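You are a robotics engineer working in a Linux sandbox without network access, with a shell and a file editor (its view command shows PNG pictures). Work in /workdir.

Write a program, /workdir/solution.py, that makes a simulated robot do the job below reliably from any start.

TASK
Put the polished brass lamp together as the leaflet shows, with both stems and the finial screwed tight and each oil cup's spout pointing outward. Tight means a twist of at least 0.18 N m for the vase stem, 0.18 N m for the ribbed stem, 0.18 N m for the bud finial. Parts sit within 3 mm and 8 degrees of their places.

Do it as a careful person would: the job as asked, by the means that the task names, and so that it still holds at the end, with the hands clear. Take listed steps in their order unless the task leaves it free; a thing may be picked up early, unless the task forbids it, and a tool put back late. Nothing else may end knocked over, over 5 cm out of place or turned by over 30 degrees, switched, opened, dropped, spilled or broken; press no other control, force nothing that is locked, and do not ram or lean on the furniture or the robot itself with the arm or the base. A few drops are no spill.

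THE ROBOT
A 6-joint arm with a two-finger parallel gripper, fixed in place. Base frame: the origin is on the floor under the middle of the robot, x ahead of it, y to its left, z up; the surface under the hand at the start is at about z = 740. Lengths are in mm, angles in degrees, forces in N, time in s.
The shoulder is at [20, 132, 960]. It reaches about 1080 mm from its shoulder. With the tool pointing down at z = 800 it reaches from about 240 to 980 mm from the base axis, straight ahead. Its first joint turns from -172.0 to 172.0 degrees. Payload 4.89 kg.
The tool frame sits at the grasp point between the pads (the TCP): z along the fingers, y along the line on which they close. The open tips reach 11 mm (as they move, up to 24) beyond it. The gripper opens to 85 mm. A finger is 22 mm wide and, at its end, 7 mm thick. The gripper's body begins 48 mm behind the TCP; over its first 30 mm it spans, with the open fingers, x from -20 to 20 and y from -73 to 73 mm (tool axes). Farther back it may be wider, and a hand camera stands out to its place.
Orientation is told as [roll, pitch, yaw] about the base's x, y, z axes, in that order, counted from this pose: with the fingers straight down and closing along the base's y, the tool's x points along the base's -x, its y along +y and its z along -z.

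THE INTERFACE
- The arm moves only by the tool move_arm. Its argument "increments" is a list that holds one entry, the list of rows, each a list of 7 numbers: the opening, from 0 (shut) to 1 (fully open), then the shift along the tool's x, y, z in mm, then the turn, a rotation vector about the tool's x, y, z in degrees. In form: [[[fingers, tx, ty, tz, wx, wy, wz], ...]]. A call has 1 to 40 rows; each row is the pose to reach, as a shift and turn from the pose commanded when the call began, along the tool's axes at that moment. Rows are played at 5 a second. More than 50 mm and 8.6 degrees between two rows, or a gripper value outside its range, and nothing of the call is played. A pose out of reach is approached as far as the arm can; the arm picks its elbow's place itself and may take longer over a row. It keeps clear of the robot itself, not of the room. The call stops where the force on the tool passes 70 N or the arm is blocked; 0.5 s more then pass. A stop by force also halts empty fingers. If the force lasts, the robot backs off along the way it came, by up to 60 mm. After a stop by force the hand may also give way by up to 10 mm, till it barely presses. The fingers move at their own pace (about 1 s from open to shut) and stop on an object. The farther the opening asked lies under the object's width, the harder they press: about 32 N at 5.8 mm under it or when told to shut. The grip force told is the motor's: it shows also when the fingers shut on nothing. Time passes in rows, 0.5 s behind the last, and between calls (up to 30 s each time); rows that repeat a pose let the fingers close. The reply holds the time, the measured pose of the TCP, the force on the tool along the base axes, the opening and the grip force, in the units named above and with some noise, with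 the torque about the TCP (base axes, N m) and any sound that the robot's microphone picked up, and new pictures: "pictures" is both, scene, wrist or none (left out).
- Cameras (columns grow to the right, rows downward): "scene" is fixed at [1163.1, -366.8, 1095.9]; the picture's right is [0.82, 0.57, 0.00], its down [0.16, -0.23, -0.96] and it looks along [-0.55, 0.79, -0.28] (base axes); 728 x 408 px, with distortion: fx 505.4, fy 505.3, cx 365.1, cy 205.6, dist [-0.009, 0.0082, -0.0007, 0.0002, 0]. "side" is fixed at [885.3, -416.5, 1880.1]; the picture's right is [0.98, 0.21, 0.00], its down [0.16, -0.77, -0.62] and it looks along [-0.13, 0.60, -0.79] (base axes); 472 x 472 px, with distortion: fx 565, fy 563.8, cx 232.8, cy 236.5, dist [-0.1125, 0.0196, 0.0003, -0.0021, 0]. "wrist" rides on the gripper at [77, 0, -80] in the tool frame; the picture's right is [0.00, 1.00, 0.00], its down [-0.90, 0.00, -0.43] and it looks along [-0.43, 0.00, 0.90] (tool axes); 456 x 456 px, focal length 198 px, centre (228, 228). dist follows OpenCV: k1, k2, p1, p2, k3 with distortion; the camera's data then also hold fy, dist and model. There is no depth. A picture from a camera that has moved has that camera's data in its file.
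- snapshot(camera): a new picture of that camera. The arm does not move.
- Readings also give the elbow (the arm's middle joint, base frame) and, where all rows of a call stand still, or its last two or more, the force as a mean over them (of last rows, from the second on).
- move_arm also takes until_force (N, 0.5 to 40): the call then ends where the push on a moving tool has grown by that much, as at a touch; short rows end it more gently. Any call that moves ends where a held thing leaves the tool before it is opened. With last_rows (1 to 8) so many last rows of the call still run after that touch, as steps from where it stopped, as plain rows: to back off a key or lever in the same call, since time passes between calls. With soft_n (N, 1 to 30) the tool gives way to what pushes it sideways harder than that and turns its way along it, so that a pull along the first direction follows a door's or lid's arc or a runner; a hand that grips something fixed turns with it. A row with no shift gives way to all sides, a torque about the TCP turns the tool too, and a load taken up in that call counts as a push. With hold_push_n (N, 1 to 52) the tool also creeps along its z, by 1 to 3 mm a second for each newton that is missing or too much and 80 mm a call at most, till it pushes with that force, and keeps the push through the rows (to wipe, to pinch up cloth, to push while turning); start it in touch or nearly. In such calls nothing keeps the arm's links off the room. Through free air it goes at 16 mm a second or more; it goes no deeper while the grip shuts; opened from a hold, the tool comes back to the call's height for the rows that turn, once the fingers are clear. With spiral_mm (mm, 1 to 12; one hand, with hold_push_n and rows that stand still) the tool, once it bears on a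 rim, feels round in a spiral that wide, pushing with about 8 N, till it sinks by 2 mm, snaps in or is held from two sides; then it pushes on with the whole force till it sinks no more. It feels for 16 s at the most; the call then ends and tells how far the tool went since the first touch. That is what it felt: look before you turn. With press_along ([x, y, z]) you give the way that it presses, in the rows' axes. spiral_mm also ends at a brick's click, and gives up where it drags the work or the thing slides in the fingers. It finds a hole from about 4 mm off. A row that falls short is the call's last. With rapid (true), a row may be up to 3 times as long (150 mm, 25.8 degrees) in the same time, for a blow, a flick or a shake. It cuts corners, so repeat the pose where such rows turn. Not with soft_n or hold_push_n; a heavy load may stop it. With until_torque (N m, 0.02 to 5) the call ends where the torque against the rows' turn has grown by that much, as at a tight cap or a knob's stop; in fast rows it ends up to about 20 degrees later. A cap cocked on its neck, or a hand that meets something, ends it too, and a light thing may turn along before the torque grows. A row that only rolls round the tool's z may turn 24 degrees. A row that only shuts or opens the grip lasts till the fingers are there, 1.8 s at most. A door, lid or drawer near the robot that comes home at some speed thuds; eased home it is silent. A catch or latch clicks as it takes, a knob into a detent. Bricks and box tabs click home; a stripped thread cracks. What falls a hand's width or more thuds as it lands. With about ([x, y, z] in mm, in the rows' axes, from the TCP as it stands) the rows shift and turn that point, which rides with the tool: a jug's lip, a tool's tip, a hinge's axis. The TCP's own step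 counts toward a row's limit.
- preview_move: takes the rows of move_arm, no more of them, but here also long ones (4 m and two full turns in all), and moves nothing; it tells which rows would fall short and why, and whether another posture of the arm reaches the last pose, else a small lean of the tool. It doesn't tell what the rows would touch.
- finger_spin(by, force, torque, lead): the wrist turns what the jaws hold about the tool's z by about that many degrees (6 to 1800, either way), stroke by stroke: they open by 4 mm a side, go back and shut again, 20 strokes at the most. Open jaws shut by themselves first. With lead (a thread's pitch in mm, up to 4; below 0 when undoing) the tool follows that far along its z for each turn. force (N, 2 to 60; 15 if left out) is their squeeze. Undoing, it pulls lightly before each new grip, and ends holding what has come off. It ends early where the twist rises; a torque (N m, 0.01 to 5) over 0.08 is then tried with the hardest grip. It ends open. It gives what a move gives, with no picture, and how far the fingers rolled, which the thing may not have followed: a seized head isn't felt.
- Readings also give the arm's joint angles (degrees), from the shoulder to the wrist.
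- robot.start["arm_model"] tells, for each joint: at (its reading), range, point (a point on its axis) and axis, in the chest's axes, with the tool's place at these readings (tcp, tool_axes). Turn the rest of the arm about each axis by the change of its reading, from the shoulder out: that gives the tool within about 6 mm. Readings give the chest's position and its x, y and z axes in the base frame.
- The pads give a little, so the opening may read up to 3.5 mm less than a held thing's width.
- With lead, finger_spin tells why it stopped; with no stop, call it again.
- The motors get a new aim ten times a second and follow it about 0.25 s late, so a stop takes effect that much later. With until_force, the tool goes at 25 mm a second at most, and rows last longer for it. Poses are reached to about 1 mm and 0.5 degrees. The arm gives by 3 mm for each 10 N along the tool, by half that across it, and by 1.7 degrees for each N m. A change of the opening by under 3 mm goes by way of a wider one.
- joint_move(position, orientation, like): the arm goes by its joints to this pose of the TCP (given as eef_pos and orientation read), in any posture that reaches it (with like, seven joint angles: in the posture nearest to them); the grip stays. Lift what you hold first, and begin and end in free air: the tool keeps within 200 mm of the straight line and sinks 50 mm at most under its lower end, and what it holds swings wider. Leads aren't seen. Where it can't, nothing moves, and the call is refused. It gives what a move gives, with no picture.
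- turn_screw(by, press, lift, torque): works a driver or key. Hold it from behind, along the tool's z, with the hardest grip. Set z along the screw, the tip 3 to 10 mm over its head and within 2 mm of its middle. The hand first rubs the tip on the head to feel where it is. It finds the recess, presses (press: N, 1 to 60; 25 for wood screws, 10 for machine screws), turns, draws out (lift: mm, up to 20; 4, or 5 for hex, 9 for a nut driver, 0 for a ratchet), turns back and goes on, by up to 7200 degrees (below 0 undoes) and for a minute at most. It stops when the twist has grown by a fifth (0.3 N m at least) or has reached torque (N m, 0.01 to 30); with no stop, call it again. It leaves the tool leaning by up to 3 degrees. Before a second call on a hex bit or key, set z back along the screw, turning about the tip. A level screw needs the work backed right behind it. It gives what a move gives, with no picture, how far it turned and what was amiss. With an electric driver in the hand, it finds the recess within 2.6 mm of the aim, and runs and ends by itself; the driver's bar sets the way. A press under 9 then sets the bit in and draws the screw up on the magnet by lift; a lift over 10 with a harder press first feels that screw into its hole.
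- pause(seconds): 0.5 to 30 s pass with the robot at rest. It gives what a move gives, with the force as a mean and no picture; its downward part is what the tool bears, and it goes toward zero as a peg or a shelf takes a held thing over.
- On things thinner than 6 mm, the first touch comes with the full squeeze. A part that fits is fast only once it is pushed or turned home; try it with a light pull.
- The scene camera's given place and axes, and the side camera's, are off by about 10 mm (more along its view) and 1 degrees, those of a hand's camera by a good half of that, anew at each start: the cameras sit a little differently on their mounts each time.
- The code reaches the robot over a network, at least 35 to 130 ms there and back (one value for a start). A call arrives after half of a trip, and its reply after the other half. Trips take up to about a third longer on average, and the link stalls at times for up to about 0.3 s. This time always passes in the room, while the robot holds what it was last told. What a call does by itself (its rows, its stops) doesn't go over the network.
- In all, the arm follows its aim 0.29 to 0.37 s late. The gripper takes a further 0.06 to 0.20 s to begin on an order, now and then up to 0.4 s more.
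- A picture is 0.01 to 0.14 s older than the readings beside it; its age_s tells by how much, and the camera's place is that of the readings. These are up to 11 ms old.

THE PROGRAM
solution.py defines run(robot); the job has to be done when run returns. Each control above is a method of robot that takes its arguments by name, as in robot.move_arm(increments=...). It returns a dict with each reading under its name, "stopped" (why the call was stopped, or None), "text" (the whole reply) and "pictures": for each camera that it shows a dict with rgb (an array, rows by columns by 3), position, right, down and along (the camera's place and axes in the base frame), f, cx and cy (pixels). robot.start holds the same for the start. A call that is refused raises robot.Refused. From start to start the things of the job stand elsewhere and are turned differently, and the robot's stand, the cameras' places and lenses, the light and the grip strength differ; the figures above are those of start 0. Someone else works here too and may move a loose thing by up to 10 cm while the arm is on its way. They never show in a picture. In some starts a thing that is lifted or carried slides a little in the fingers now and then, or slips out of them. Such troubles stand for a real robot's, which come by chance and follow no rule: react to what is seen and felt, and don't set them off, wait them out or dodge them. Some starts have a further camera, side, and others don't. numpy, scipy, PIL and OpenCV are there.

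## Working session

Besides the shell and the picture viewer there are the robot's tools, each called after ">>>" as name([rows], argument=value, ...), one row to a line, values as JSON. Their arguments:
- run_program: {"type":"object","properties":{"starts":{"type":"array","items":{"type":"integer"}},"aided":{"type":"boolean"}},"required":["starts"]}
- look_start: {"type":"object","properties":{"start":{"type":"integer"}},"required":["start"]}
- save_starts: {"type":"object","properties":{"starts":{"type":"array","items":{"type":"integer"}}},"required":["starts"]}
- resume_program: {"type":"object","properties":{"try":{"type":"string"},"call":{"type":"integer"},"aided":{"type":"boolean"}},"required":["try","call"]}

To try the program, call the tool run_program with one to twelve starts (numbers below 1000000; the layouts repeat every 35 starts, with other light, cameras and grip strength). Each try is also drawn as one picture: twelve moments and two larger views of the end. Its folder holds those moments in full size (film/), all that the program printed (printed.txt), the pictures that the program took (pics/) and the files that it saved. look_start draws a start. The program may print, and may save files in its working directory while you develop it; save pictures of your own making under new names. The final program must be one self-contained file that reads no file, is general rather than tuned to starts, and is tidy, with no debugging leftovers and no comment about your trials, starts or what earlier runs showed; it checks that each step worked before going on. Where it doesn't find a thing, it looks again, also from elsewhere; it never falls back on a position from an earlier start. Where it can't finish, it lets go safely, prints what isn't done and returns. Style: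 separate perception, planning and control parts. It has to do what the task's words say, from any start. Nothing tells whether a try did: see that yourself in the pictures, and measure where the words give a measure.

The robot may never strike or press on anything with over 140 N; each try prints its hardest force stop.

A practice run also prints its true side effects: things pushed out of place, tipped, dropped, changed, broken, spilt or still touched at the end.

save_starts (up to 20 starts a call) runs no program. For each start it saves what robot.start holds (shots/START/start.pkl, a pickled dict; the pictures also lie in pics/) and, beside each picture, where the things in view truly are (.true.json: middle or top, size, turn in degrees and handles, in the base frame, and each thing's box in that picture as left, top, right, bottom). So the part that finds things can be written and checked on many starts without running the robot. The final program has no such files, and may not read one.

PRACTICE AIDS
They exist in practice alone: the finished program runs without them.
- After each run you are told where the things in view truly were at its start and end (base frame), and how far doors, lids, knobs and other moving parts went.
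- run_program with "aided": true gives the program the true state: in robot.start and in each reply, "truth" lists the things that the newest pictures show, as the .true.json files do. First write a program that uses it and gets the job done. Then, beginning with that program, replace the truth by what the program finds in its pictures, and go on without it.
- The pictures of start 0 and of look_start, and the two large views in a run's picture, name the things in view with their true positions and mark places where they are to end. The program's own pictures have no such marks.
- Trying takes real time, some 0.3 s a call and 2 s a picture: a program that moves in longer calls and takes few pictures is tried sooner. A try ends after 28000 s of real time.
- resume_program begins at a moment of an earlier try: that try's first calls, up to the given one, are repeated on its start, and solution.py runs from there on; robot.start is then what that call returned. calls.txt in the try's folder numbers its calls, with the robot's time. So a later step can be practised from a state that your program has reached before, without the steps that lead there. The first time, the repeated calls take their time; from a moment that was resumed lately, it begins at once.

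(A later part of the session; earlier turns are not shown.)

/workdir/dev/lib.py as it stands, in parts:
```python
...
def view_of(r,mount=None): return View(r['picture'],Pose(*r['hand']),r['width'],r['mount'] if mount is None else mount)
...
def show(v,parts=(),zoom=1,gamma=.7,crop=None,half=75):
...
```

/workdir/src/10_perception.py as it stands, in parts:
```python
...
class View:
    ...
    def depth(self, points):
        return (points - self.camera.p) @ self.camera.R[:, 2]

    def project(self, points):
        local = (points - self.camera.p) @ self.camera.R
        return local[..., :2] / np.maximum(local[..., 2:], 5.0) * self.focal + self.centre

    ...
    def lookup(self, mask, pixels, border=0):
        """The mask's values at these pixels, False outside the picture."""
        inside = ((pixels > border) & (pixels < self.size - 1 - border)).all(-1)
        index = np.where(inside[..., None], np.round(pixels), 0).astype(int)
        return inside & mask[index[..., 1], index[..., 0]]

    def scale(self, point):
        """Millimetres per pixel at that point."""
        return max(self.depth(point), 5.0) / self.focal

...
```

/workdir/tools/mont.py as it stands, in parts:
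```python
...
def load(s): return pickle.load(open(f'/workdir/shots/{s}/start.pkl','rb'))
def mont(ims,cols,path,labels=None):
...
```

```bash
cd /workdir && cat dev/debug.py; echo ------; cat dev/lib.py; echo ------; ls dev; cat dev/x_trace.py; cat dev/x_drop.py; ls runs
```

```text
# ---------------- dev only ----------------
import pickle as _pk, time as _time, traceback as _tb
np.set_printoptions(precision=2, suppress=True, linewidth=200)
_KINDS = {k.name: k for k in ORDER}
_VIEWS = []
_S = dict(job=None, truth=None)
def _truth_part(t):
    k = _KINDS[t['name']]; c = np.array(t['centre'], float)
    yaw = t['yaw'] + {'oil cup': -90, 'five-armed ring': -90, 'lipped bowl': 54}.get(k.name, 0)
    if k is CUP: c = c - 4.5 * heading(np.array(float(yaw)))
    if k is RING: c = c - 6.3 * heading(np.array(float(yaw)))
    c[2] = t['foot_top_z'][0]
    return c, yaw, t['tilt']
def _err(part):
    T = [t for t in (_S['truth'] or []) if t['name'] == part.kind.name]
    if not T: return ''
    c, yaw, tilt = min((_truth_part(t) for t in T), key=lambda x: np.linalg.norm(x[0] - part.pose.p))
    return f"err {part.pose.p - c} yaw {wrap(part.pose.yaw - yaw, part.kind.period) if part.kind.period else 0:.1f} tilt {tilt}"
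def _big(part):
    T = [t for t in (_S['truth'] or []) if t['name'] == part.kind.name]
    if not T: return False
    c, yaw, tilt = min((_truth_part(t) for t in T), key=lambda x: np.linalg.norm(x[0] - part.pose.p))
    return np.linalg.norm(c - part.pose.p) > 2.5 or tilt > 2
def _now(): return _S['job'].arm.reading['t']
_SKIP = ('t:', 'eef', 'orient', 'contact', 'wrist_t', 'width', 'gripper_f', 'joint', 'elbow', 'chest', 'truth')
def _extra(r): return ' | '.join(l.split(';')[0] for l in r['text'].split('\n') if not l.startswith(_SKIP + ('mean', 'joints allow')))[:300]
def _patch(cls, name, before=None, after=None):
    f = getattr(cls, name) if cls else globals()[name]
    def g(*a, **k):
        if before: before(*a, **k)
        r = f(*a, **k)
        if after: after(r, *a, **k)
        return r
    if cls: setattr(cls, name, g)
    else: globals()[name] = g
def _after_call(r, arm, control, **k):
    rd = arm.reading; job = _S['job']
    if rd.get('truth'): _S['truth'] = rd['truth']
    ex = _extra(rd)
    if control != 'move_arm' or rd['stopped'] or 'heard' in ex or 'reach' in ex or 'spiral_mm' in k:
        print(f"      [{rd['t']}] {control} {rd['eef_pos']} w {rd['width']} F {rd['contact_force']} {ex}")
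    if job and job.load and _S.get('trace') and (arm.width < 5 or _big(job.held())):
        print(f"      [{rd['t']}] held w {rd['width']} z {job.held().pose.p[2]-TABLE:.1f} {_err(job.held())}")
_patch(Arm, 'call', after=_after_call)
def _picture(self):
    r = self.robot.snapshot(camera='wrist')
    if r.get('truth'): _S['truth'] = r['truth']
    _VIEWS.append(dict(t=_now(), picture=r['pictures']['wrist'], hand=tuple(self.pose), width=self.width, truth=r.get('truth'),
                       stage=[f.name for f in _tb.extract_stack()[-9:-1] if f.name != 'g'], mount=_S['job'].mount,
                       parts=[(p.kind.name, tuple(p.pose)) for p in _S['job'].others()],
                       load=_S['job'].load and (_S['job'].load.kind.name, tuple(_S['job'].load.pose))))
    return r['pictures']['wrist']
Arm.picture = _picture
_patch(Job, '__init__', before=lambda job, robot: _S.update(job=job))
def _show_survey(r, job):
    print(f"[{_now()}] survey done, {len(_VIEWS)} pictures, leaflet {job.table.leaflet.pose.p} {job.table.leaflet.pose.yaw:.0f}")
    for p in job.loose:
        if id(p) not in _S.setdefault('seen', {}): _S['seen'][id(p)] = p; print('    ', p.kind.name, p.pose.p, _err(p))
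_patch(Job, 'survey', after=_show_survey)
_patch(None, 'fit_mount', after=lambda r, *a: print('mount', r.mount, r.support, r.pose.p))
_patch(None, 'fit_outline', after=lambda r, *a, **k: _S.update(fit=r))
def _fit(): f = _S['fit']; return f"support {f.support:.2f}/{f.count}"
_patch(Job, 'locate', after=lambda r, job, part: print(f"[{_now()}] located {part.kind.name} {part.pose.p} {_fit()} {_err(part)}"))
_patch(Job, 'close_on', after=lambda r, job, part, grasp: print(f"[{_now()}]   grip w {job.arm.width} tilt {180-grasp.pose.tilt:.0f} gap {grasp.gap:.1f} roll {roll_of(grasp.pose):.0f} hover {_fit()} {_S['fit'].pose.p-part.pose.p}"))
_patch(Job, 'insert', after=lambda r, job: print(f"[{_now()}]   inserted {job.held().pose.p - r[0].p} {_err(job.held())}"))
_patch(Job, 'set_down', after=lambda r, job: print(f"[{_now()}]   set down {job.loose[-1].pose.p} {_err(job.loose[-1])}"))
_patch(Job, 'measure_ring', after=lambda r, job: print(f"[{_now()}]   ring {_fit()} {_S['fit'].pose.p-job.lamp[0].pose.p} {_err(job.lamp[4])}"))
_patch(Job, 'measure_lamp', after=lambda r, job: print(f"[{_now()}]   lamp {_fit()} {job.lamp[0].pose.p} {_err(job.lamp[0])}"))
_run = run
def run(robot):
    t0 = _time.process_time()
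    try:
        _dev_setup()
        _run(robot)
    except _Stop:
        pass
    except Exception:
        print(_tb.format_exc())
    print('cpu', round(_time.process_time() - t0), 'sim', _now(), 'setbacks', _S['job'].setbacks)
    _pk.dump(_VIEWS, open('views.pkl', 'wb'))
class _Stop(Exception): pass
def _stop(*a, **k): raise _Stop()
def _dev_setup(): pass
------
import sys,pickle,glob,os
os.chdir('/workdir')
exec(''.join(open(f).read()+'\n' for f in sorted(glob.glob('src/*.py'))))
sys.path.insert(0,'tools'); from mont import *
np.set_printoptions(precision=2,suppress=True,linewidth=200)
KINDS={k.name:k for k in ORDER}
def rundir(n): return glob.glob(f'runs/{int(n):03d}_*')[0]
def recs(n): return pickle.load(open(rundir(n)+'/views.pkl','rb'))
def view_of(r,mount=None): return View(r['picture'],Pose(*r['hand']),r['width'],r['mount'] if mount is None else mount)
def parts_of(r): return [Part(KINDS[n],Pose(*p)) for n,p in r['parts']]
def truth_parts(r):
    out=[]
    for t in r['truth'] or []:
        if t['name'] not in KINDS: continue
        k=KINDS[t['name']]; c=np.array(t['centre'],float)
        yaw=t['yaw']+{'oil cup':-90,'five-armed ring':-90,'lipped bowl':54}.get(k.name,0)
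        if k is CUP: c=c-4.5*heading(np.array(float(yaw)))
        if k is RING: c=c-6.3*heading(np.array(float(yaw)))
        out.append(Part(k,Pose.upright(c,yaw,t['foot_top_z'][0]-TABLE)))
    return out
def show(v,parts=(),zoom=1,gamma=.7,crop=None,half=75):
    im=(255*(v.image/255)**gamma).astype(np.uint8)
    if zoom!=1: im=cv2.resize(im,None,fx=zoom,fy=zoom,interpolation=cv2.INTER_CUBIC)
    for p in parts:
        if v.depth(p.pose.p)<20: continue
        P,N=v.outline(p.pieces())
        for u in np.round((v.project(P)+.5)*zoom-.5).astype(int)[::2 if zoom<2 else 1]:
            if (u>=0).all() and (u<456*zoom).all(): im[u[1],u[0]]=(0,255,255)
    if crop is not None:
        c=np.clip(v.project(crop),half,456-half); a=((c-half)*zoom).astype(int); im=im[a[1]:a[1]+2*half*zoom,a[0]:a[0]+2*half*zoom]
    return im
------
base.py
cal1.py
debug.py
ex1.py
ex2.py
ex3.py
ex4.py
ex5.py
fit2.py
lib.py
shapefit.py
t_kin.py
unw.py
vis.py
x_drop.py
x_survey.py
x_trace.py
def _dev_setup():
    global MOST_SETBACKS
    MOST_SETBACKS = 7
    _S['trace'] = True
def _all_truth(job):
    r = job.arm.robot.snapshot(camera='scene'); _S['truth'] = r['truth']; return r['truth']
def _experiment(robot):
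    job = Job(robot); arm = job.arm
    job.table.leaflet = Leaflet(Pose.upright(np.array([852.5, 627.5]), 46)); job.surveyed = True
    _all_truth(job)
    rng = np.random.default_rng(1)
    def parts():
        out = []
        for t in arm.reading['truth']:
            if t['name'] in _KINDS:
                c, yaw, tilt = _truth_part(t); p = Part(_KINDS[t['name']], Pose.upright(c, yaw)); p.tilt = tilt; out.append(p)
        return out
    arm.grip(60)
    for n in range(45):
        job.loose = parts()
        ok = [(p, g) for p in job.loose if p.tilt < 4 and p.kind is not FOOT and p.pose.p[2] > 700
              for g in [plan_upright_grasp(job.room(p), p, arm.pose)] if g and flat_distance(p.pose.p, SHOULDER) < 830]
        kinds = list({p.kind.name for p, g in ok}); kinds.sort(); name = kinds[rng.integers(len(kinds))]
        part, grasp = [x for x in ok if x[0].kind.name == name][0]
        try:
            arm.grip(part.kind.width + JAW_ROOM); job.travel(grasp.pose.raised(grasp.lift)); arm.feel(grasp.pose, 4, 4); arm.trim(grasp.pose, .8); arm.grip(0.)
            if abs(arm.width - part.kind.width) > 4: print(n, name, 'missed', arm.width); arm.grip(85); job.rise(); continue
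            held = arm.pose.inverse().then(part.pose); job.load = Part(part.kind, Pose(held.p * [1, 0, 1], held.R)); job.loose.remove(part)
            H = (110, 170, 240)[n % 3]; t0 = arm.reading['t']; p0 = arm.pose; line = []
            d = unit((SHOULDER - p0.p) * [1, 1, 0] if flat_distance(p0.p, SHOULDER) > 640 else (p0.p - SHOULDER) * [1, 1, 0]) * 140
            path = [(UP * 10, 5), (UP * 30, 20), (UP * 70, 20), (UP * H, 30), (UP * H + d / 2, 30), (UP * H + d, 30), None, (UP * H + d / 2, 30), (UP * H, 30), (UP * 70, 30), (UP * 8, 20)]
            def note():
                T = [t for t in arm.reading['truth'] if t['name'] == name]
                t = min(T, key=lambda t: np.linalg.norm(np.array(t['centre']) - job.held().middle()))
                return t, f"{arm.reading['t']-t0:.0f}s:{job.held().pose.p[2]-t['foot_top_z'][0]:.0f}" + (f"/{t['tilt']}" if t['tilt'] > 1 else '')
            try:
                for w in path:
                    if w is None: arm.play(np.zeros((15, 6)))
                    else: arm.move(Pose(p0.p + w[0], p0.R), step=w[1])
                    line.append(note()[1])
                    if arm.width < 3: raise Setback('empty')
                arm.feel(p0.raised(-1), 3, 2)
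                print(n, name, H, ' '.join(line))
            except Setback as s:
                arm.play(np.zeros((8, 6))); t, _ = note()
                print(n, name, H, ' '.join(line), 'DROP at', arm.pose.p - p0.p, 'landed', np.array(t['centre'][:2]) - job.held().pose.p[:2], t['centre'][2], 'tilt', t['tilt'])
            job.release(); job.loose = parts(); arm.move(arm.pose.raised(max(0, 870 - arm.pose.p[2])))
        except Setback as s:
            print(n, name, 'setback', s); job.load = None; arm.grip(85); job.rise()
def _dev_setup():
    global _run, _extra
    _run = _experiment
    Arm.call = Arm.call.__closure__[[c.cell_contents.__name__ if callable(c.cell_contents) else '' for c in Arm.call.__closure__].index('call')].cell_contents
002_start1
004_start0
005_start0
006_start0
007_start0
008_start0
009_start0
010_start0
011_start0
012_start0
013_start0
014_start0
015_start1
015_start2
015_start4
```

```bash
cd /workdir && cat runs/015_start1/printed.txt | cut -c1-260 | tail -120; ls runs/015_start1
```

```text
      [23.1] move_arm [142.5, 390.1, 1113.1] w 85.3 F [0.5, 0.0, -0.1] out of reach, approached as far as the arm can: row 10 (row 10: the arm would meet the robot's body
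Looking again: the arm fell short of its aim
mount [ -4.36   1.86 -10.56   0.03   0.38   0.22] 1.0 [251.96 512.56 740.  ]
[119.4] survey done, 26 pictures, leaflet [710.2  697.76 740.  ] 47
     drip plate [252.38 512.23 740.  ] err [-0.62  0.23  0.  ] yaw 0.0 tilt 0
     lamp foot [571.88 559.21 740.  ] err [-0.12  1.21  0.  ] yaw 0.0 tilt 0
     lipped bowl [488.03 282.   740.  ] err [0.03 1.   0.  ] yaw -0.5 tilt 0
     large bead [147.39 772.59 740.  ] err [-0.61  0.59  0.  ] yaw 0.0 tilt 0
     ribbed stem [375.14 889.11 740.  ] err [-0.86  1.11  0.  ] yaw 0.0 tilt 0
     oil cup [696.16 618.99 740.  ] err [-1.13 -0.6   0.  ] yaw 0.2 tilt 0
     five-armed ring [451.19 764.27 740.  ] err [-1.2   0.97  0.  ] yaw 0.6 tilt 0
     oil cup [743.66 228.52 740.  ] err [-1.65  0.03  0.  ] yaw 1.5 tilt 0
     vase stem [513.09 443.61 740.  ] err [-0.91  0.61  0.  ] yaw 0.0 tilt 0
     small bead [880.47 386.38 740.  ] err [-0.53  1.38  0.  ] yaw 0.0 tilt 0
     oil cup [719.59 389.44 740.  ] err [-0.81  0.51  0.  ] yaw -0.0 tilt 0
     oil cup [441.48 375.79 740.  ] err [-0.61  0.15  0.  ] yaw 1.0 tilt 0
     oil cup [730.5  508.64 740.  ] err [-1.54  1.67  0.  ] yaw 1.5 tilt 0
     bud finial [871.55 316.69 740.  ] err [-0.45 -0.31  0.  ] yaw 0.0 tilt 0
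[126.1] located lamp foot [572.03 558.43 740.  ] support 1.00/586 err [0.03 0.43 0.  ] yaw 0.0 tilt 0
[131.1] located ribbed stem [374.86 888.31 740.  ] support 1.00/101 err [-1.14  0.31  0.  ] yaw 0.0 tilt 0
[150.9]   grip w 28.5 tilt 34 gap 42.4 roll -120 hover support 0.98/63 [ 0.35 -0.52  0.  ]
      [158.9] move_arm [289.4, 798.5, 787.1] w 28.5 F [0.5, -0.6, -2.0] stopped in row 16: the force on the tool changed by as much as was asked
[162.8]   set down [298.45 799.37 740.  ] err [-0.55 -0.63  0.  ] yaw 0.0 tilt 0
[169.0] located oil cup [696.99 619.67 740.  ] support 1.00/181 err [-0.31  0.08  0.  ] yaw 0.4 tilt 0
[185.0]   grip w 43.5 tilt 0 gap 31.0 roll 123 hover support 0.66/188 [-0.43  0.12  0.  ]
      [188.7] move_arm [687.8, 577.0, 824.1] w 0.0 F [-1.4, -1.3, -1.2] stopped in row 8: the held thing left the tool
      [188.7] held w 0.0 z 47.7 err [  4.48 -36.39  62.7 ] yaw -25.8 tilt 60
Looking again: stopped in row 8: the held thing left the tool; the commanded pose is now the measured one
[228.4] survey done, 39 pictures, leaflet [710.2  697.76 740.  ] 47
     ribbed stem [298.45 799.37 740.  ] err [-0.55 -0.63  0.  ] yaw 0.0 tilt 0
     oil cup [677.14 609.95 740.  ] err [-5.92 -3.23 15.  ] yaw -33.4 tilt 60
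[230.7] located lamp foot [572.04 558.5  740.  ] support 1.00/596 err [0.04 0.5  0.  ] yaw 0.0 tilt 0
Looking again: the oil cup is not where it was
[273.0] survey done, 51 pictures, leaflet [710.2  697.76 740.  ] 47
[280.1] located lamp foot [572.12 558.56 740.  ] support 1.00/588 err [0.12 0.56 0.  ] yaw 0.0 tilt 0
Looking again: the oil cup is not where it was
[319.3] survey done, 62 pictures, leaflet [710.2  697.76 740.  ] 47
[325.4] located lamp foot [572.02 558.28 740.  ] support 1.00/596 err [0.02 0.28 0.  ] yaw 0.0 tilt 0
Looking again: the oil cup is not where it was
[368.7] survey done, 74 pictures, leaflet [710.2  697.76 740.  ] 47
[375.8] located lamp foot [572.21 558.76 740.  ] support 1.00/588 err [0.21 0.76 0.  ] yaw 0.0 tilt 0
Looking again: the oil cup is not where it was
[414.4] survey done, 85 pictures, leaflet [710.2  697.76 740.  ] 47
[420.7] located lamp foot [572.31 558.47 740.  ] support 1.00/594 err [0.31 0.47 0.  ] yaw 0.0 tilt 0
Looking again: the oil cup is not where it was
Not done: drip plate, large bead, vase stem, five-armed ring, ribbed stem, oil cup, oil cup, oil cup, oil cup, oil cup, lipped bowl, small bead, bud finial
cpu 42 sim 429.3 setbacks 7
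calls.txt
film
film.png
pics
printed.txt
solution.py
views.pkl
```

```bash
cd /workdir && cat > tmp/t1.py <<'EOF'
exec(open('/workdir/dev/lib.py').read())
ims=[]
for d in ('015_start1','015_start4'):
    R=pickle.load(open(f'runs/{d}/views.pkl','rb'))
    n=0
    for i,r in enumerate(R):
        T=[t for t in r['truth'] or [] if t['name']=='oil cup' and t['tilt']>20]
        if T:
            v=view_of(r); c=np.array(T[0]['centre'],float)
            if v.depth(c)>0 and v.scale(c)<1.2 and v.lookup(~v.blind,v.project(c),20):
                print(d,i,r['stage'][-3:],T[0],round(v.scale(c),2))
                if n<3: ims.append(show(v,zoom=3,crop=c,half=60)); n+=1
mont(ims,3)
EOF
python tmp/t1.py | cut -c1-400; cat tools/mont.py
```

```text
015_start1 38 ['survey', 'look_at', 'look'] {'name': 'oil cup', 'centre': [687.0, 611.0, 757.0], 'size': [44.0, 53.0, 28.0], 'yaw': 61.0, 'tilt': 60, 'foot_top_z': [725.0, 789.0]} 1.06
015_start1 40 ['locate', 'look_at', 'look'] {'name': 'oil cup', 'centre': [687.0, 611.0, 757.0], 'size': [44.0, 53.0, 28.0], 'yaw': 61.0, 'tilt': 60, 'foot_top_z': [725.0, 789.0]} 0.67
015_start1 41 ['locate', 'look_at', 'look'] {'name': 'oil cup', 'centre': [687.0, 611.0, 757.0], 'size': [44.0, 53.0, 28.0], 'yaw': 61.0, 'tilt': 60, 'foot_top_z': [725.0, 789.0]} 0.67
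015_start1 42 ['locate', 'look_at', 'look'] {'name': 'oil cup', 'centre': [687.0, 611.0, 757.0], 'size': [44.0, 53.0, 28.0], 'yaw': 61.0, 'tilt': 60, 'foot_top_z': [725.0, 789.0]} 0.67
015_start1 51 ['locate', 'look_at', 'look'] {'name': 'oil cup', 'centre': [687.0, 611.0, 757.0], 'size': [44.0, 53.0, 28.0], 'yaw': 61.0, 'tilt': 60, 'foot_top_z': [725.0, 789.0]} 1.17
015_start1 52 ['locate', 'look_at', 'look'] {'name': 'oil cup', 'centre': [687.0, 611.0, 757.0], 'size': [44.0, 53.0, 28.0], 'yaw': 61.0, 'tilt': 60, 'foot_top_z': [725.0, 789.0]} 0.64
015_start1 53 ['locate', 'look_at', 'look'] {'name': 'oil cup', 'centre': [687.0, 611.0, 757.0], 'size': [44.0, 53.0, 28.0], 'yaw': 61.0, 'tilt': 60, 'foot_top_z': [725.0, 789.0]} 0.65
015_start1 54 ['locate', 'look_at', 'look'] {'name': 'oil cup', 'centre': [687.0, 611.0, 757.0], 'size': [44.0, 53.0, 28.0], 'yaw': 61.0, 'tilt': 60, 'foot_top_z': [725.0, 789.0]} 0.65
015_start1 62 ['locate', 'look_at', 'look'] {'name': 'oil cup', 'centre': [687.0, 611.0, 757.0], 'size': [44.0, 53.0, 28.0], 'yaw': 61.0, 'tilt': 60, 'foot_top_z': [725.0, 789.0]} 1.07
015_start1 63 ['locate', 'look_at', 'look'] {'name': 'oil cup', 'centre': [687.0, 611.0, 757.0], 'size': [44.0, 53.0, 28.0], 'yaw': 61.0, 'tilt': 60, 'foot_top_z': [725.0, 789.0]} 0.67
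015_start1 64 ['locate', 'look_at', 'look'] {'name': 'oil cup', 'centre': [687.0, 611.0, 757.0], 'size': [44.0, 53.0, 28.0], 'yaw': 61.0, 'tilt': 60, 'foot_top_z': [725.0, 789.0]} 0.67
015_start1 65 ['locate', 'look_at', 'look'] {'name': 'oil cup', 'centre': [687.0, 611.0, 757.0], 'size': [44.0, 53.0, 28.0], 'yaw': 61.0, 'tilt': 60, 'foot_top_z': [725.0, 789.0]} 0.67
015_start1 74 ['locate', 'look_at', 'look'] {'name': 'oil cup', 'centre': [687.0, 611.0, 757.0], 'size': [44.0, 53.0, 28.0], 'yaw': 61.0, 'tilt': 60, 'foot_top_z': [725.0, 789.0]} 0.96
015_start1 75 ['locate', 'look_at', 'look'] {'name': 'oil cup', 'centre': [687.0, 611.0, 757.0], 'size': [44.0, 53.0, 28.0], 'yaw': 61.0, 'tilt': 60, 'foot_top_z': [725.0, 789.0]} 0.64
015_start1 76 ['locate', 'look_at', 'look'] {'name': 'oil cup', 'centre': [687.0, 611.0, 757.0], 'size': [44.0, 53.0, 28.0], 'yaw': 61.0, 'tilt': 60, 'foot_top_z': [725.0, 789.0]} 0.65
015_start1 77 ['locate', 'look_at', 'look'] {'name': 'oil cup', 'centre': [687.0, 611.0, 757.0], 'size': [44.0, 53.0, 28.0], 'yaw': 61.0, 'tilt': 60, 'foot_top_z': [725.0, 789.0]} 0.65
015_start1 86 ['locate', 'look_at', 'look'] {'name': 'oil cup', 'centre': [687.0, 611.0, 757.0], 'size': [44.0, 53.0, 28.0], 'yaw': 61.0, 'tilt': 60, 'foot_top_z': [725.0, 789.0]} 0.67
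015_start1 87 ['locate', 'look_at', 'look'] {'name': 'oil cup', 'centre': [687.0, 611.0, 757.0], 'size': [44.0, 53.0, 28.0], 'yaw': 61.0, 'tilt': 60, 'foot_top_z': [725.0, 789.0]} 0.67
015_start1 88 ['locate', 'look_at', 'look'] {'name': 'oil cup', 'centre': [687.0, 611.0, 757.0], 'size': [44.0, 53.0, 28.0], 'yaw': 61.0, 'tilt': 60, 'foot_top_z': [725.0, 789.0]} 0.67
015_start4 78 ['survey', 'look_at', 'look'] {'name': 'oil cup', 'centre': [920.0, 239.0, 755.0], 'size': [44.0, 53.0, 28.0], 'yaw': 101.0, 'tilt': 60, 'foot_top_z': [723.0, 787.0]} 1.08
015_start4 79 ['locate', 'look_at', 'look'] {'name': 'oil cup', 'centre': [920.0, 239.0, 755.0], 'size': [44.0, 53.0, 28.0], 'yaw': 101.0, 'tilt': 60, 'foot_top_z': [723.0, 787.0]} 0.68
015_start4 80 ['locate', 'look_at', 'look'] {'name': 'oil cup', 'centre': [920.0, 239.0, 755.0], 'size': [44.0, 53.0, 28.0], 'yaw': 101.0, 'tilt': 60, 'foot_top_z': [723.0, 787.0]} 0.68
015_start4 81 ['locate', 'look_at', 'look'] {'name': 'oil cup', 'centre': [920.0, 239.0, 755.0], 'size': [44.0, 53.0, 28.0], 'yaw': 101.0, 'tilt': 60, 'foot_top_z': [723.0, 787.0]} 0.68
015_start4 89 ['locate', 'look_at', 'look'] {'name': 'oil cup', 'centre': [920.0, 239.0, 755.0], 'size': [44.0, 53.0, 28.0], 'yaw': 101.0, 'tilt': 60, 'foot_top_z': [723.0, 787.0]} 0.67
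015_start4 90 ['locate', 'look_at', 'look'] {'name': 'oil cup', 'centre': [920.0, 239.0, 755.0], 'size': [44.0, 53.0, 28.0], 'yaw': 101.0, 'tilt': 60, 'foot_top_z': [723.0, 787.0]} 0.66
015_start4 91 ['locate', 'look_at', 'look'] {'name': 'oil cup', 'centre': [920.0, 239.0, 755.0], 'size': [44.0, 53.0, 28.0], 'yaw': 101.0, 'tilt': 60, 'foot_top_z': [723.0, 787.0]} 0.65
015_start4 105 ['survey', 'look_at', 'look'] {'name': 'oil cup', 'centre': [920.0, 239.0, 755.0], 'size': [44.0, 53.0, 28.0], 'yaw': 101.0, 'tilt': 60, 'foot_top_z': [723.0, 787.0]} 1.04
015_start4 106 ['locate', 'look_at', 'look'] {'name': 'oil cup', 'centre': [920.0, 239.0, 755.0], 'size': [44.0, 53.0, 28.0], 'yaw': 101.0, 'tilt': 60, 'foot_top_z': [723.0, 787.0]} 0.66
015_start4 107 ['locate', 'look_at', 'look'] {'name': 'oil cup', 'centre': [920.0, 239.0, 755.0], 'size': [44.0, 53.0, 28.0], 'yaw': 101.0, 'tilt': 60, 'foot_top_z': [723.0, 787.0]} 0.65
015_start4 108 ['locate', 'look_at', 'look'] {'name': 'oil cup', 'centre': [920.0, 239.0, 755.0], 'size': [44.0, 53.0, 28.0], 'yaw': 101.0, 'tilt': 60, 'foot_top_z': [723.0, 787.0]} 0.65
import pickle,sys,numpy as np,cv2
def load(s): return pickle.load(open(f'/workdir/shots/{s}/start.pkl','rb'))
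def mont(ims,cols,path,labels=None):
    h=max(i.shape[0] for i in ims);w=max(i.shape[1] for i in ims)
    rows=(len(ims)+cols-1)//cols
    M=np.zeros((rows*h,cols*w,3),np.uint8)
    for k,i in enumerate(ims):
        i=np.ascontiguousarray(i).copy()
        if i.ndim==2: i=np.dstack([i]*3)
        if labels: cv2.putText(i,str(labels[k]),(5,18),0,0.6,(255,0,255),2)
        M[k//cols*h:k//cols*h+i.shape[0],k%cols*w:k%cols*w+i.shape[1]]=i
    cv2.imwrite(path,M[...,::-1])Traceback (most recent call last):
  File "/workdir/tmp/t1.py", line 13, in <module>
    mont(ims,3)
    ~~~~^^^^^^^
TypeError: mont() missing 1 required positional argument: 'path'
```

```bash
cd /workdir && cat runs/015_start4/printed.txt | cut -c1-240 | head -90; cat runs/015_start2/printed.txt | cut -c1-240 | tail -130
```

```text
mount [ 2.24 -1.42  3.63  0.18  0.34  0.06] 1.0 [406.5  509.56 740.  ]
[94.6] survey done, 21 pictures, leaflet [883.   519.73 740.  ] 49
     drip plate [407.02 509.49 740.  ] err [1.02 0.49 0.  ] yaw 0.0 tilt 0
     lamp foot [655.58 385.58 740.  ] err [0.58 0.58 0.  ] yaw 0.0 tilt 0
     large bead [488.46 678.66 740.  ] err [0.46 0.66 0.  ] yaw 0.0 tilt 0
     lipped bowl [522.21 289.4  740.  ] err [ 3.21 -0.6   0.  ] yaw -0.3 tilt 0
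     ribbed stem [634.38 887.   740.  ] err [1.38 1.   0.  ] yaw 0.0 tilt 0
     small bead [787.37 177.83 740.  ] err [ 0.37 -0.17  0.  ] yaw 0.0 tilt 0
     oil cup [772.15 304.49 740.  ] err [1.65 0.32 0.  ] yaw -1.3 tilt 0
     oil cup [703.94  95.55 740.  ] err [0.6  0.71 0.  ] yaw -1.1 tilt 0
     oil cup [895.12 256.2  740.  ] err [0.46 0.21 0.  ] yaw 4.3 tilt 0
     oil cup [748.27 487.32 740.  ] err [1.64 0.23 0.  ] yaw -6.4 tilt 0
     vase stem [243.62 523.16 740.  ] err [-0.38  0.16  0.  ] yaw 0.0 tilt 0
     bud finial [850.02 431.62 740.  ] err [ 0.02 -0.38  0.  ] yaw 0.0 tilt 0
     five-armed ring [350.04 793.35 740.  ] err [0.2  0.97 0.  ] yaw 0.5 tilt 0
     oil cup [962.41 144.52 740.  ] err [1.65 0.19 0.  ] yaw 13.7 tilt 0
[102.3] located lamp foot [655.98 384.73 740.  ] support 1.00/582 err [ 0.98 -0.27  0.  ] yaw 0.0 tilt 0
[109.4] located ribbed stem [633.83 886.36 740.  ] support 1.00/187 err [0.83 0.36 0.  ] yaw 0.0 tilt 0
[139.0]   grip w 28.4 tilt 44 gap 44.8 roll 166 hover support 1.00/70 [ 0.19 -0.09  0.  ]
      [147.9] move_arm [578.0, 651.9, 786.7] w 28.4 F [0.9, 0.7, -2.5] stopped in row 15: the force on the tool changed by as much as was asked
[151.9]   set down [582.23 659.86 740.  ] err [ 0.23 -0.14  0.  ] yaw 0.0 tilt 0
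[159.0] located oil cup [747.1  486.76 740.  ] support 1.00/175 err [ 0.46 -0.33  0.  ] yaw -0.1 tilt 0
[183.7]   grip w 42.0 tilt 0 gap 33.2 roll -154 hover support 0.89/169 [-0.67  0.29  0.  ]
[195.1]   set down [598.44 581.48 740.  ] err [0.59 0.72 0.  ] yaw 0.5 tilt 0
[201.1] located oil cup [771.79 304.78 740.  ] support 0.98/178 err [1.29 0.61 0.  ] yaw 0.8 tilt 0
[221.3]   grip w 42.6 tilt 0 gap 33.4 roll 166 hover support 0.75/174 [-1.07 -0.61  0.  ]
      [229.7] move_arm [622.6, 181.8, 775.9] w 42.6 F [-0.4, 0.0, -0.3] stopped in row 15: the force on the tool changed by as much as was asked
[232.9]   set down [622.13 181.75 740.  ] err [0.86 0.26 0.  ] yaw 0.2 tilt 0
[238.3] located drip plate [406.17 509.64 740.  ] support 1.00/318 err [0.17 0.64 0.  ] yaw 0.0 tilt 0
[255.2]   grip w 29.6 tilt 0 gap 35.5 roll 3 hover support 1.00/321 [ 0.53 -0.19  0.  ]
[277.1]   inserted [-0.74 -0.29 -0.3 ] err [ 0.24  0.45 -0.3 ] yaw 0.0 tilt 0
[285.9]   lamp support 0.83/78 [656.35 386.31 740.  ] err [1.35 1.31 0.  ] yaw 0.0 tilt 0
[290.6] located large bead [489.16 677.97 740.  ] support 0.98/501 err [ 1.16 -0.03  0.  ] yaw 0.0 tilt 0
[306.4]   grip w 43.5 tilt 0 gap 27.4 roll -2 hover support 0.65/274 [0.32 0.77 0.  ]
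[326.1]   inserted [-0.1  -0.2  -0.11] err [ 1.25  0.11 -0.11] yaw 0.0 tilt 0
[334.5]   lamp support 0.84/88 [656.07 386.09 740.  ] err [1.07 1.09 0.  ] yaw 0.0 tilt 0
[339.0] located vase stem [245.05 523.44 740.  ] support 1.00/108 err [1.05 0.44 0.  ] yaw 0.0 tilt 0
[352.5]   grip w 35.7 tilt 0 gap 40.1 roll -3 hover support 0.74/204 [-0.15  0.35  0.  ]
[369.1]   inserted [-0.21 -0.52  5.4 ] err [0.86 0.57 0.4 ] yaw 0.0 tilt 0
      [437.9] finger_spin [654.2, 385.0, 845.3] w 53.6 F [0.6, -1.0, -1.0] fingers rolled: 1060.0 | strokes: 7
      [486.0] finger_spin [654.4, 385.3, 844.3] w 53.6 F [-0.1, 0.5, -0.7] fingers rolled: 383.0 | strokes: 5 | stopped: the twist at the wrist rose to the torque asked for
TIGHT vase stem 1443.0 0.22999999999999998 38.9
[504.7]   lamp support 1.00/78 [656.62 383.34 740.  ] err [ 1.62 -1.66  0.  ] yaw 0.0 tilt 0
[512.2] located five-armed ring [350.47 792.45 740.  ] support 0.71/603 err [0.63 0.07 0.  ] yaw 0.5 tilt 0
[525.5]   grip w 27.2 tilt 0 gap 36.9 roll 1 hover support 0.76/536 [0.28 0.75 0.  ]
      [548.4] move_arm [655.8, 385.1, 891.9] w 27.2 F [0.0, -0.3, -2.1] the tool went since the first touch: [-1.1, 1.6, -32.0] | stopped in row 17: it sank and bears again, or is held from two sides
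[548.4]   inserted [-1.02  1.66 -0.1 ] err [ 0.74 -0.41 -0.1 ] yaw -1.0 tilt 0
[556.5]   lamp support 0.99/98 [657.37 385.05 740.  ] err [2.37 0.05 0.  ] yaw 0.0 tilt 0
[560.3] located ribbed stem [582.6  659.49 740.  ] support 1.00/100 err [ 0.6  -0.51  0.  ] yaw 0.0 tilt 0
[577.9]   grip w 28.1 tilt 0 gap 18.8 roll 2 hover support 0.93/180 [-0.12  0.46  0.  ]
      [601.5] move_arm [655.3, 385.3, 930.5] w 27.5 F [-1.2, -0.9, -0.3] the tool went since the first touch: [-2.1, -0.2, -4.9] | stopped in row 8: it sank and bears again, or is held from two sides
[601.5]   inserted [-2.41  0.37  4.8 ] err [-0.05  0.42 -0.2 ] yaw 0.0 tilt 0
      [668.4] finger_spin [654.6, 385.1, 928.9] w 41.8 F [0.9, -0.1, 0.3] fingers rolled: 1050.0 | strokes: 7
      [715.6] finger_spin [654.3, 384.7, 928.7] w 41.8 F [0.0, 0.4, 0.5] fingers rolled: 408.0 | strokes: 5 | stopped: the twist at the wrist rose to the torque asked for
TIGHT ribbed stem 1458.0 0.21749999999999997 38.7
[734.5]   lamp support 0.91/95 [655.95 386.99 740.  ] err [1.95 1.99 0.  ] yaw 0.0 tilt 0
[740.5]   ring support 0.86/220 [ -0.09  -1.92 119.  ] err [0.89 0.23 0.  ] yaw 0.2 tilt 0
[744.5] located oil cup [703.89  95.37 740.  ] support 0.99/172 err [0.54 0.53 0.  ] yaw -0.5 tilt 0
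[761.3]   grip w 43.4 tilt 0 gap 43.5 roll 12 hover support 0.91/173 [ 0.58 -0.55  0.  ]
[777.8]   inserted [0.17 0.29 0.  ] err [0.46 0.16 0.  ] yaw -0.9 tilt 0
CUP 1.0 88 [0.5 0.9 0. ] 1.3710049517956122
[791.3] located oil cup [599.19 581.62 740.  ] support 0.99/177 err [1.34 0.86 0.  ] yaw 0.1 tilt 0
[802.9]   grip w 43.5 tilt 0 gap 20.1 roll -120 hover support 0.91/172 [-0.83  0.15  0.  ]
[819.1]   inserted [-0.32  0.39 -0.7 ] err [ 0.85 -0.43 -0.7 ] yaw 6.2 tilt 0
CUP 1.0 79 [0.01 0.81 0.  ] -6.470512967315074
Looking again: the oil cup is not under the hand
[864.8] survey done, 59 pictures, leaflet [883.   519.73 740.  ] 49
     oil cup [622.13 181.75 740.  ] err [0.86 0.26 0.  ] yaw 0.2 tilt 0
[871.6] located oil cup [961.18 144.56 740.  ] support 1.00/179 err [0.42 0.24 0.  ] yaw 0.1 tilt 0
[884.1]   grip w 43.4 tilt 0 gap 43.5 roll -105 hover support 0.96/170 [-0.09  0.11  0.  ]
[905.6]   inserted [ 0.15  0.23 -0.2 ] err [ 0.42  0.81 -0.2 ] yaw 0.1 tilt 0
CUP 0.9438202247191011 89 [0.57 0.74 0.  ] 0.03839646322273893
Looking again: the arm fell short of its aim
[951.6] survey done, 69 pictures, leaflet [883.   519.73 740.  ] 49
[957.5] located oil cup [895.04 255.59 740.  ] support 1.00/175 err [ 0.38 -0.4   0.  ] yaw 0.6 tilt 0
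[968.6]   grip w 43.6 tilt 0 gap 43.5 roll 146 hover support 0.63/169 [-0.44 -0.12  0.  ]
      [972.8] move_arm [840.5, 334.9, 824.2] w 0.1 F [0.0, 1.5, 0.0] stopped in row 9: the held thing left the tool
      [972.8] held w 0.1 z 47.5 err [-73.66  97.12  64.5 ] yaw 35.4 tilt 61
Looking again: stopped in row 9: the held thing left the tool; the commanded pose is now the measured one
[1016.3] survey done, 79 pictures, leaflet [883.   519.73 740.  ] 49
     oil cup [917.42 232.86 740.  ] err [ 1.83 -5.28 17.  ] yaw 30.4 tilt 60
Looking again: the oil cup is not where it was
[1058.8] survey done, 89 pictures, leaflet [883.   519.73 740.  ] 49
Looking again: the oil cup is not where it was
      [1097.5] move_arm [135.2, 391.6, 1111.0] w 85.1 F [-0.2, 0.7, 0.8] out of reach, approached as far as the arm can: row 10 (row 10: the arm would meet the robot's body
Looking again: the arm fell short of its aim
[1127.1] survey done, 106 pictures, leaflet [883.   519.73 740.  ] 49
     oil cup [917.25 232.71 740.  ] err [ 1.67 -5.43 17.  ] yaw 30.7 tilt 60
Looking again: the oil cup is not where it was
Not done: oil cup, oil cup, lipped bowl, small bead, bud finial
      [121.7] move_arm [894.5, 80.6, 779.0] w 43.6 F [-0.8, 0.2, 0.6] stopped in row 16: the force on the tool changed by as much as was asked
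[124.8]   set down [899.36  79.34 740.  ] err [-0.19  0.45  0.  ] yaw 0.3 tilt 0
[131.6] located oil cup [1011.75  272.46  740.  ] support 0.99/180 err [-0.71  0.69  0.  ] yaw -0.0 tilt 0
[148.6]   grip w 43.6 tilt 20 gap 43.6 roll 151 hover support 0.95/156 [-0.08 -0.16  0.  ]
      [159.2] move_arm [895.7, -40.9, 778.3] w 43.6 F [0.1, 0.6, 1.1] stopped in row 15: the force on the tool changed by as much as was asked
[162.2]   set down [900.08 -39.4  740.  ] err [-1.15  0.15  0.  ] yaw -0.6 tilt 0
[170.5] located vase stem [532.66 803.78 740.  ] support 1.00/111 err [-1.34 -0.22  0.  ] yaw 0.0 tilt 0
[191.5]   grip w 35.6 tilt 34 gap 22.7 roll -126 hover support 0.99/122 [-0.04 -0.35  0.  ]
      [201.1] move_arm [432.5, 739.5, 768.8] w 35.6 F [-0.1, -0.4, -2.9] stopped in row 15: the force on the tool changed by as much as was asked
[205.1]   set down [440.35 739.87 740.  ] err [-1.65 -0.13  0.  ] yaw 0.0 tilt 0
[211.7] located small bead [674.46 419.06 740.  ] support 0.75/368 err [-0.54  0.06  0.  ] yaw 0.0 tilt 0
[229.1]   grip w 31.5 tilt 0 gap 17.1 roll 168 hover support 0.91/205 [-0.08 -0.35  0.  ]
      [237.1] move_arm [559.2, 400.0, 765.5] w 31.5 F [-0.1, 1.0, 0.0] stopped in row 15: the force on the tool changed by as much as was asked
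[240.3]   set down [559.48 400.35 740.  ] err [-0.52 -0.65  0.  ] yaw 0.0 tilt 0
[245.3] located lamp foot [750.23 535.51 740.  ] support 1.00/596 err [-1.77  0.51  0.  ] yaw 0.0 tilt 0
[263.5]   grip w 7.6 tilt 0 gap 0.0 roll -99 hover support 1.00/474 [0.31 0.09 0.  ]
[276.1] located lamp foot [716.55 508.97 740.  ] support 1.00/594 err [-0.45  0.97  0.  ] yaw 0.0 tilt 0
[279.8] located drip plate [423.68 460.7  740.  ] support 1.00/306 err [-0.32  0.7   0.  ] yaw 0.0 tilt 0
[291.4]   grip w 30.0 tilt 0 gap 35.5 roll -1 hover support 1.00/312 [-0.47  0.12  0.  ]
[305.2]   inserted [ 0.39 -0.24 -0.4 ] err [-0.06 -0.27 -0.4 ] yaw 0.0 tilt 0
[314.4]   lamp support 0.96/76 [718.47 509.17 740.  ] err [1.47 1.17 0.  ] yaw 0.0 tilt 0
[319.1] located large bead [317.82 708.77 740.  ] support 0.95/489 err [-0.18 -0.23  0.  ] yaw 0.0 tilt 0
[332.2]   grip w 43.4 tilt 0 gap 31.4 roll -0 hover support 0.74/277 [-0.33  0.84  0.  ]
[350.9]   inserted [-0.81 -0.13  0.11] err [-0.33  0.03  0.11] yaw 0.0 tilt 1
[358.9]   lamp support 0.92/85 [718.23 509.54 740.  ] err [1.23 1.54 0.  ] yaw 0.0 tilt 0
[363.6] located vase stem [440.78 740.29 740.  ] support 1.00/111 err [-1.22  0.29  0.  ] yaw 0.0 tilt 0
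[377.1]   grip w 35.1 tilt 0 gap 30.2 roll 4 hover support 0.99/196 [-0.05 -0.07  0.  ]
      [390.6] held w 35.1 z 78.7 err [-1.73 -0.4   0.71] yaw 0.0 tilt 3
      [396.1] move_arm [718.5, 508.7, 847.9] w 35.0 F [-0.5, 1.1, -1.3] the tool went since the first touch: [-1.1, -0.5, -5.0] | stopped in row 8: it sank and bears again, or is held from two sides
[396.1]   inserted [ 0.01 -1.13  4.51] err [ 0.24  0.41 -0.49] yaw 0.0 tilt 0
      [464.5] finger_spin [717.7, 507.9, 845.7] w 53.0 F [0.4, -0.9, 0.1] fingers rolled: 1040.0 | strokes: 7
      [522.8] finger_spin [717.5, 508.7, 844.6] w 52.8 F [0.6, 1.2, -0.4] fingers rolled: 407.0 | strokes: 6 | stopped: the twist at the wrist rose to the torque asked for
TIGHT vase stem 1447.0 0.021250000000000005 21.9
[541.5]   lamp support 0.94/88 [717.97 509.19 740.  ] err [0.97 1.19 0.  ] yaw 0.0 tilt 0
[547.7] located five-armed ring [542.82 633.71 740.  ] support 0.94/533 err [-0.65  0.34  0.  ] yaw 0.1 tilt 0
[559.2]   grip w 27.1 tilt 0 gap 36.9 roll 3 hover support 0.69/538 [0.54 0.25 0.  ]
      [579.4] move_arm [716.3, 508.8, 891.9] w 26.4 F [0.1, -1.5, -2.2] the tool went since the first touch: [-2.1, -0.7, -32.0] | stopped in row 17: it sank and bears again, or is held from two sides
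[579.4]   inserted [-0.98  0.07 -0.09] err [-0.46 -0.02 -0.09] yaw 5.6 tilt 0
[588.4]   lamp support 0.95/82 [717.81 508.85 740.  ] err [0.81 0.85 0.  ] yaw 0.0 tilt 0
[593.9] located ribbed stem [411.19 829.05 740.  ] support 1.00/102 err [-0.81  0.05  0.  ] yaw 0.0 tilt 0
[608.3]   grip w 28.0 tilt 0 gap 49.5 roll -2 hover support 0.87/179 [0.23 0.62 0.  ]
[624.4]   inserted [-0.9 -0.7  5.1] err [-0.09  0.15  0.1 ] yaw 0.0 tilt 0
      [689.2] finger_spin [717.0, 508.0, 928.6] w 42.8 F [-0.2, 0.1, 0.3] fingers rolled: 1050.0 | strokes: 7
      [738.3] finger_spin [717.0, 508.7, 927.1] w 42.8 F [-0.7, 0.0, 1.0] fingers rolled: 422.0 | strokes: 5 | stopped: it turns too hard, or the strokes slip, at about 0.46 N m
TIGHT ribbed stem 1472.0 0.10124999999999999 21.8
[757.5]   lamp support 0.95/81 [717.84 509.01 740.  ] err [0.84 1.01 0.  ] yaw 0.0 tilt 0
[760.7]   ring support 0.93/146 [ -2.13   0.61 119.  ] err [-1.84  0.34  0.  ] yaw 0.6 tilt 0
[765.2] located oil cup [793.93 256.85 740.  ] support 1.00/179 err [-1.57 -0.07  0.  ] yaw 0.3 tilt 0
[776.2]   grip w 43.5 tilt 0 gap 43.5 roll 10 hover support 0.98/165 [0.99 0.29 0.  ]
[798.1]   inserted [-0.31 -0.2  -0.2 ] err [-1.67 -0.68 -0.2 ] yaw -0.4 tilt 0
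CUP 1.0 90 [-0.    0.69  0.  ] 0.6095234656752382
[812.2] located oil cup [889.64 210.34 740.  ] support 1.00/176 err [-0.79  0.12  0.  ] yaw -0.1 tilt 0
[824.3]   grip w 43.4 tilt 0 gap 43.5 roll 15 hover support 0.99/162 [ 0.67 -0.24  0.  ]
[844.0]   inserted [ 0.53 -0.12  0.2 ] err [-0.58  0.07  0.2 ] yaw 0.4 tilt 1
CUP 1.0 86 [-0.17 -0.09  0.  ] -0.07673490445588982
[856.9] located oil cup [661.17 342.22 740.  ] support 1.00/178 err [-0.82 -0.17  0.  ] yaw 0.9 tilt 0
[872.2]   grip w 43.4 tilt 0 gap 43.5 roll -85 hover support 0.96/166 [-0.35  0.77  0.  ]
[883.4]   inserted [ 0.47 -0.43 -0.2 ] err [-0.23 -0.09 -0.2 ] yaw 0.6 tilt 0
CUP 0.978021978021978 91 [-0.25 -0.1   0.  ] -0.26598618345951763
[898.4] located oil cup [900.1  -38.99 740.  ] support 0.99/173 err [-1.13  0.56  0.  ] yaw 0.1 tilt 0
[915.4]   grip w 43.5 tilt 0 gap 43.5 roll 116 hover support 0.96/165 [-0.43 -0.85  0.  ]
Looking again: no free way for the hand
      [936.2] move_arm [740.8, 300.5, 776.7] w 43.5 F [0.1, 0.5, -0.6] stopped in row 15: the force on the tool changed by as much as was asked
[939.3]   set down [740.69 300.34 740.  ] err [0.14 0.11 0.  ] yaw -0.2 tilt 0
[976.0] survey done, 65 pictures, leaflet [842.91 618.71 740.  ] 46
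     oil cup [899.36  79.34 740.  ] err [-0.19  0.45  0.  ] yaw 0.3 tilt 0
     small bead [559.48 400.35 740.  ] err [-0.52 -0.65  0.  ] yaw 0.0 tilt 0
     oil cup [740.69 300.34 740.  ] err [0.14 0.11 0.  ] yaw -0.2 tilt 0
[981.5] located oil cup [899.14  79.31 740.  ] support 1.00/177 err [-0.41  0.42  0.  ] yaw 0.5 tilt 0
[991.1]   grip w 43.7 tilt 0 gap 43.5 roll -144 hover support 1.00/165 [-0.6   0.08  0.  ]
[1010.0]   inserted [ 0.16 -0.47 -0.4 ] err [-0.56 -0.26 -0.4 ] yaw 0.4 tilt 1
CUP 1.0 73 [ 0.12 -0.52  0.  ] -0.15574898690670125
[1027.3] located oil cup [740.06 300.57 740.  ] support 1.00/178 err [-0.49  0.35  0.  ] yaw -0.2 tilt 0
[1037.0]   grip w 43.5 tilt 0 gap 41.8 roll 137 hover support 0.81/167 [-0.15 -0.42  0.  ]
Looking again: no free way for the hand
      [1053.9] move_arm [740.1, 299.6, 776.5] w 43.5 F [0.6, -0.4, -0.4] stopped in row 16: the force on the tool changed by as much as was asked
[1057.0]   set down [740.15 299.55 740.  ] err [-0.4  -0.67  0.  ] yaw -0.1 tilt 0
[1087.9] survey done, 77 pictures, leaflet [842.91 618.71 740.  ] 46
     oil cup [740.15 299.55 740.  ] err [-0.4  -0.67  0.  ] yaw -0.1 tilt 0
[1093.3] located oil cup [739.44 300.12 740.  ] support 1.00/179 err [-1.11 -0.11  0.  ] yaw -0.1 tilt 0
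[1105.0]   grip w 43.5 tilt 0 gap 41.6 roll 137 hover support 0.77/166 [-0.17 -0.37  0.  ]
Looking again: no free way for the hand
      [1121.8] move_arm [739.9, 299.9, 776.2] w 43.5 F [-0.2, -0.1, 0.6] stopped in row 15: the force on the tool changed by as much as was asked
[1124.7]   set down [739.9  299.79 740.  ] err [-0.58 -0.48  0.  ] yaw 0.5 tilt 0
[1158.4] survey done, 86 pictures, leaflet [842.91 618.71 740.  ] 46
     oil cup [739.9  299.79 740.  ] err [-0.58 -0.48  0.  ] yaw 0.5 tilt 0
[1164.2] located oil cup [739.2  300.73 740.  ] support 0.98/175 err [-1.28  0.46  0.  ] yaw 0.4 tilt 0
[1182.3]   grip w 43.4 tilt 0 gap 41.8 roll 137 hover support 0.83/164 [-0.17 -0.9   0.  ]
Looking again: no free way for the hand
      [1198.9] move_arm [740.5, 300.1, 776.4] w 43.4 F [0.0, 0.2, 0.4] stopped in row 15: the force on the tool changed by as much as was asked
[1202.1]   set down [740.37 300.02 740.  ] err [-0.11 -0.25  0.  ] yaw 0.6 tilt 0
[1233.5] survey done, 95 pictures, leaflet [842.91 618.71 740.  ] 46
     oil cup [740.37 300.02 740.  ] err [-0.11 -0.25  0.  ] yaw 0.6 tilt 0
[1238.7] located oil cup [739.52 300.38 740.  ] support 1.00/185 err [-0.96  0.11  0.  ] yaw 0.6 tilt 0
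[1249.2]   grip w 43.4 tilt 0 gap 41.9 roll 137 hover support 0.83/164 [-0.21 -0.96  0.  ]
Looking again: no free way for the hand
      [1267.1] move_arm [739.5, 300.3, 776.2] w 43.4 F [0.6, 0.1, 0.2] stopped in row 15: the force on the tool changed by as much as was asked
[1270.2]   set down [739.65 300.3  740.  ] err [0.17 0.03 0.  ] yaw 0.6 tilt 0
[1305.2] survey done, 104 pictures, leaflet [842.91 618.71 740.  ] 46
     oil cup [739.65 300.3  740.  ] err [0.17 0.03 0.  ] yaw 0.6 tilt 0
[1311.1] located oil cup [738.96 300.79 740.  ] support 0.99/175 err [-0.52  0.52  0.  ] yaw 0.4 tilt 0
[1329.6]   grip w 43.4 tilt 0 gap 41.6 roll 137 hover support 0.79/164 [-0.5  -0.59  0.  ]
Looking again: no free way for the hand
      [1346.5] move_arm [740.7, 300.8, 776.4] w 43.4 F [-0.3, 0.2, 0.8] stopped in row 15: the force on the tool changed by as much as was asked
[1349.7]   set down [740.71 300.58 740.  ] err [0.22 0.31 0.  ] yaw 0.3 tilt 0
[1382.0] survey done, 113 pictures, leaflet [842.91 618.71 740.  ] 46
     oil cup [740.71 300.58 740.  ] err [0.22 0.31 0.  ] yaw 0.3 tilt 0
[1387.5] located oil cup [739.98 300.54 740.  ] support 1.00/178 err [-0.51  0.27  0.  ] yaw 0.5 tilt 0
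[1401.7]   grip w 43.6 tilt 0 gap 42.3 roll 137 hover support 0.83/169 [-0.64 -0.57  0.  ]
[1424.0]   inserted [ 0.89 -0.41  0.1 ] err [ 0.4  -0.65  0.1 ] yaw 0.7 tilt 0
CUP 1.0 84 [-0.29 -0.33  0.  ] -0.04078677671469677
[1440.0] located lipped bowl [842.35 391.89 740.  ] support 0.83/306 err [-1.65 -0.11  0.  ] yaw -0.1 tilt 0
[1451.8]   grip w 21.6 tilt 0 gap 17.9 roll 8 hover support 1.00/245 [ 0.29 -0.13  0.  ]
      [1479.5] move_arm [717.0, 507.9, 959.1] w 21.6 F [-0.3, 0.4, 0.8] the tool went since the first touch: [-0.8, -1.5, -45.1] | stopped in row 22: it sank and bears again, or is held from two sides
[1479.5]   inserted [-0.56 -1.51 -0.4 ] err [-0.72 -0.51 -0.4 ] yaw 1.8 tilt 0
[1491.5]   lamp support 0.90/79 [716.7  510.03 740.  ] err [-0.3   2.03  0.  ] yaw 0.0 tilt 0
[1494.3] located small bead [559.61 401.35 740.  ] support 0.92/377 err [-0.39  0.35  0.  ] yaw 0.0 tilt 0
[1506.4]   grip w 31.5 tilt 0 gap 30.4 roll 7 hover support 0.67/203 [0.82 0.22 0.  ]
[1524.3]   inserted [ 0.38 -0.97  0.1 ] err [0.07 0.06 0.1 ] yaw 0.0 tilt 0
[1533.5]   lamp support 0.94/84 [716.42 510.78 740.  ] err [-0.58  2.78  0.  ] yaw 0.0 tilt 0
[1536.9] located bud finial [774.76 115.65 740.  ] support 0.76/200 err [-1.24 -0.35  0.  ] yaw 0.0 tilt 0
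[1551.5]   grip w 28.9 tilt 0 gap 33.4 roll -1 hover support 0.82/166 [-0.55  0.23  0.  ]
      [1575.0] move_arm [716.9, 508.0, 997.6] w 28.3 F [0.4, 0.7, 0.5] the tool went since the first touch: [0.7, -2.9, -2.5] | stopped in row 8: it sank and bears again, or is held from two sides
[1575.0]   inserted [ 0.6  -2.65  6.6 ] err [ 0.02  0.13 -0.4 ] yaw 0.0 tilt 0
      [1643.1] finger_spin [717.5, 508.5, 993.7] w 43.9 F [0.6, -0.4, -0.6] fingers rolled: 1050.0 | strokes: 7
      [1706.4] finger_spin [717.4, 508.4, 990.8] w 43.9 F [0.3, 0.5, -0.7] fingers rolled: 900.0 | strokes: 6
      [1744.5] finger_spin [717.9, 508.2, 989.4] w 43.2 F [-0.2, -0.5, -0.3] fingers rolled: 232.0 | strokes: 4 | stopped: it turns too hard, or the strokes slip, at about 0.34 N m
TIGHT bud finial 2182.0 0.095 21.5
[1765.8]   lamp support 0.89/92 [716.67 509.83 740.  ] err [-0.33  1.83  0.  ] yaw 0.0 tilt 0
cpu 101 sim 1765.8 setbacks 6
```

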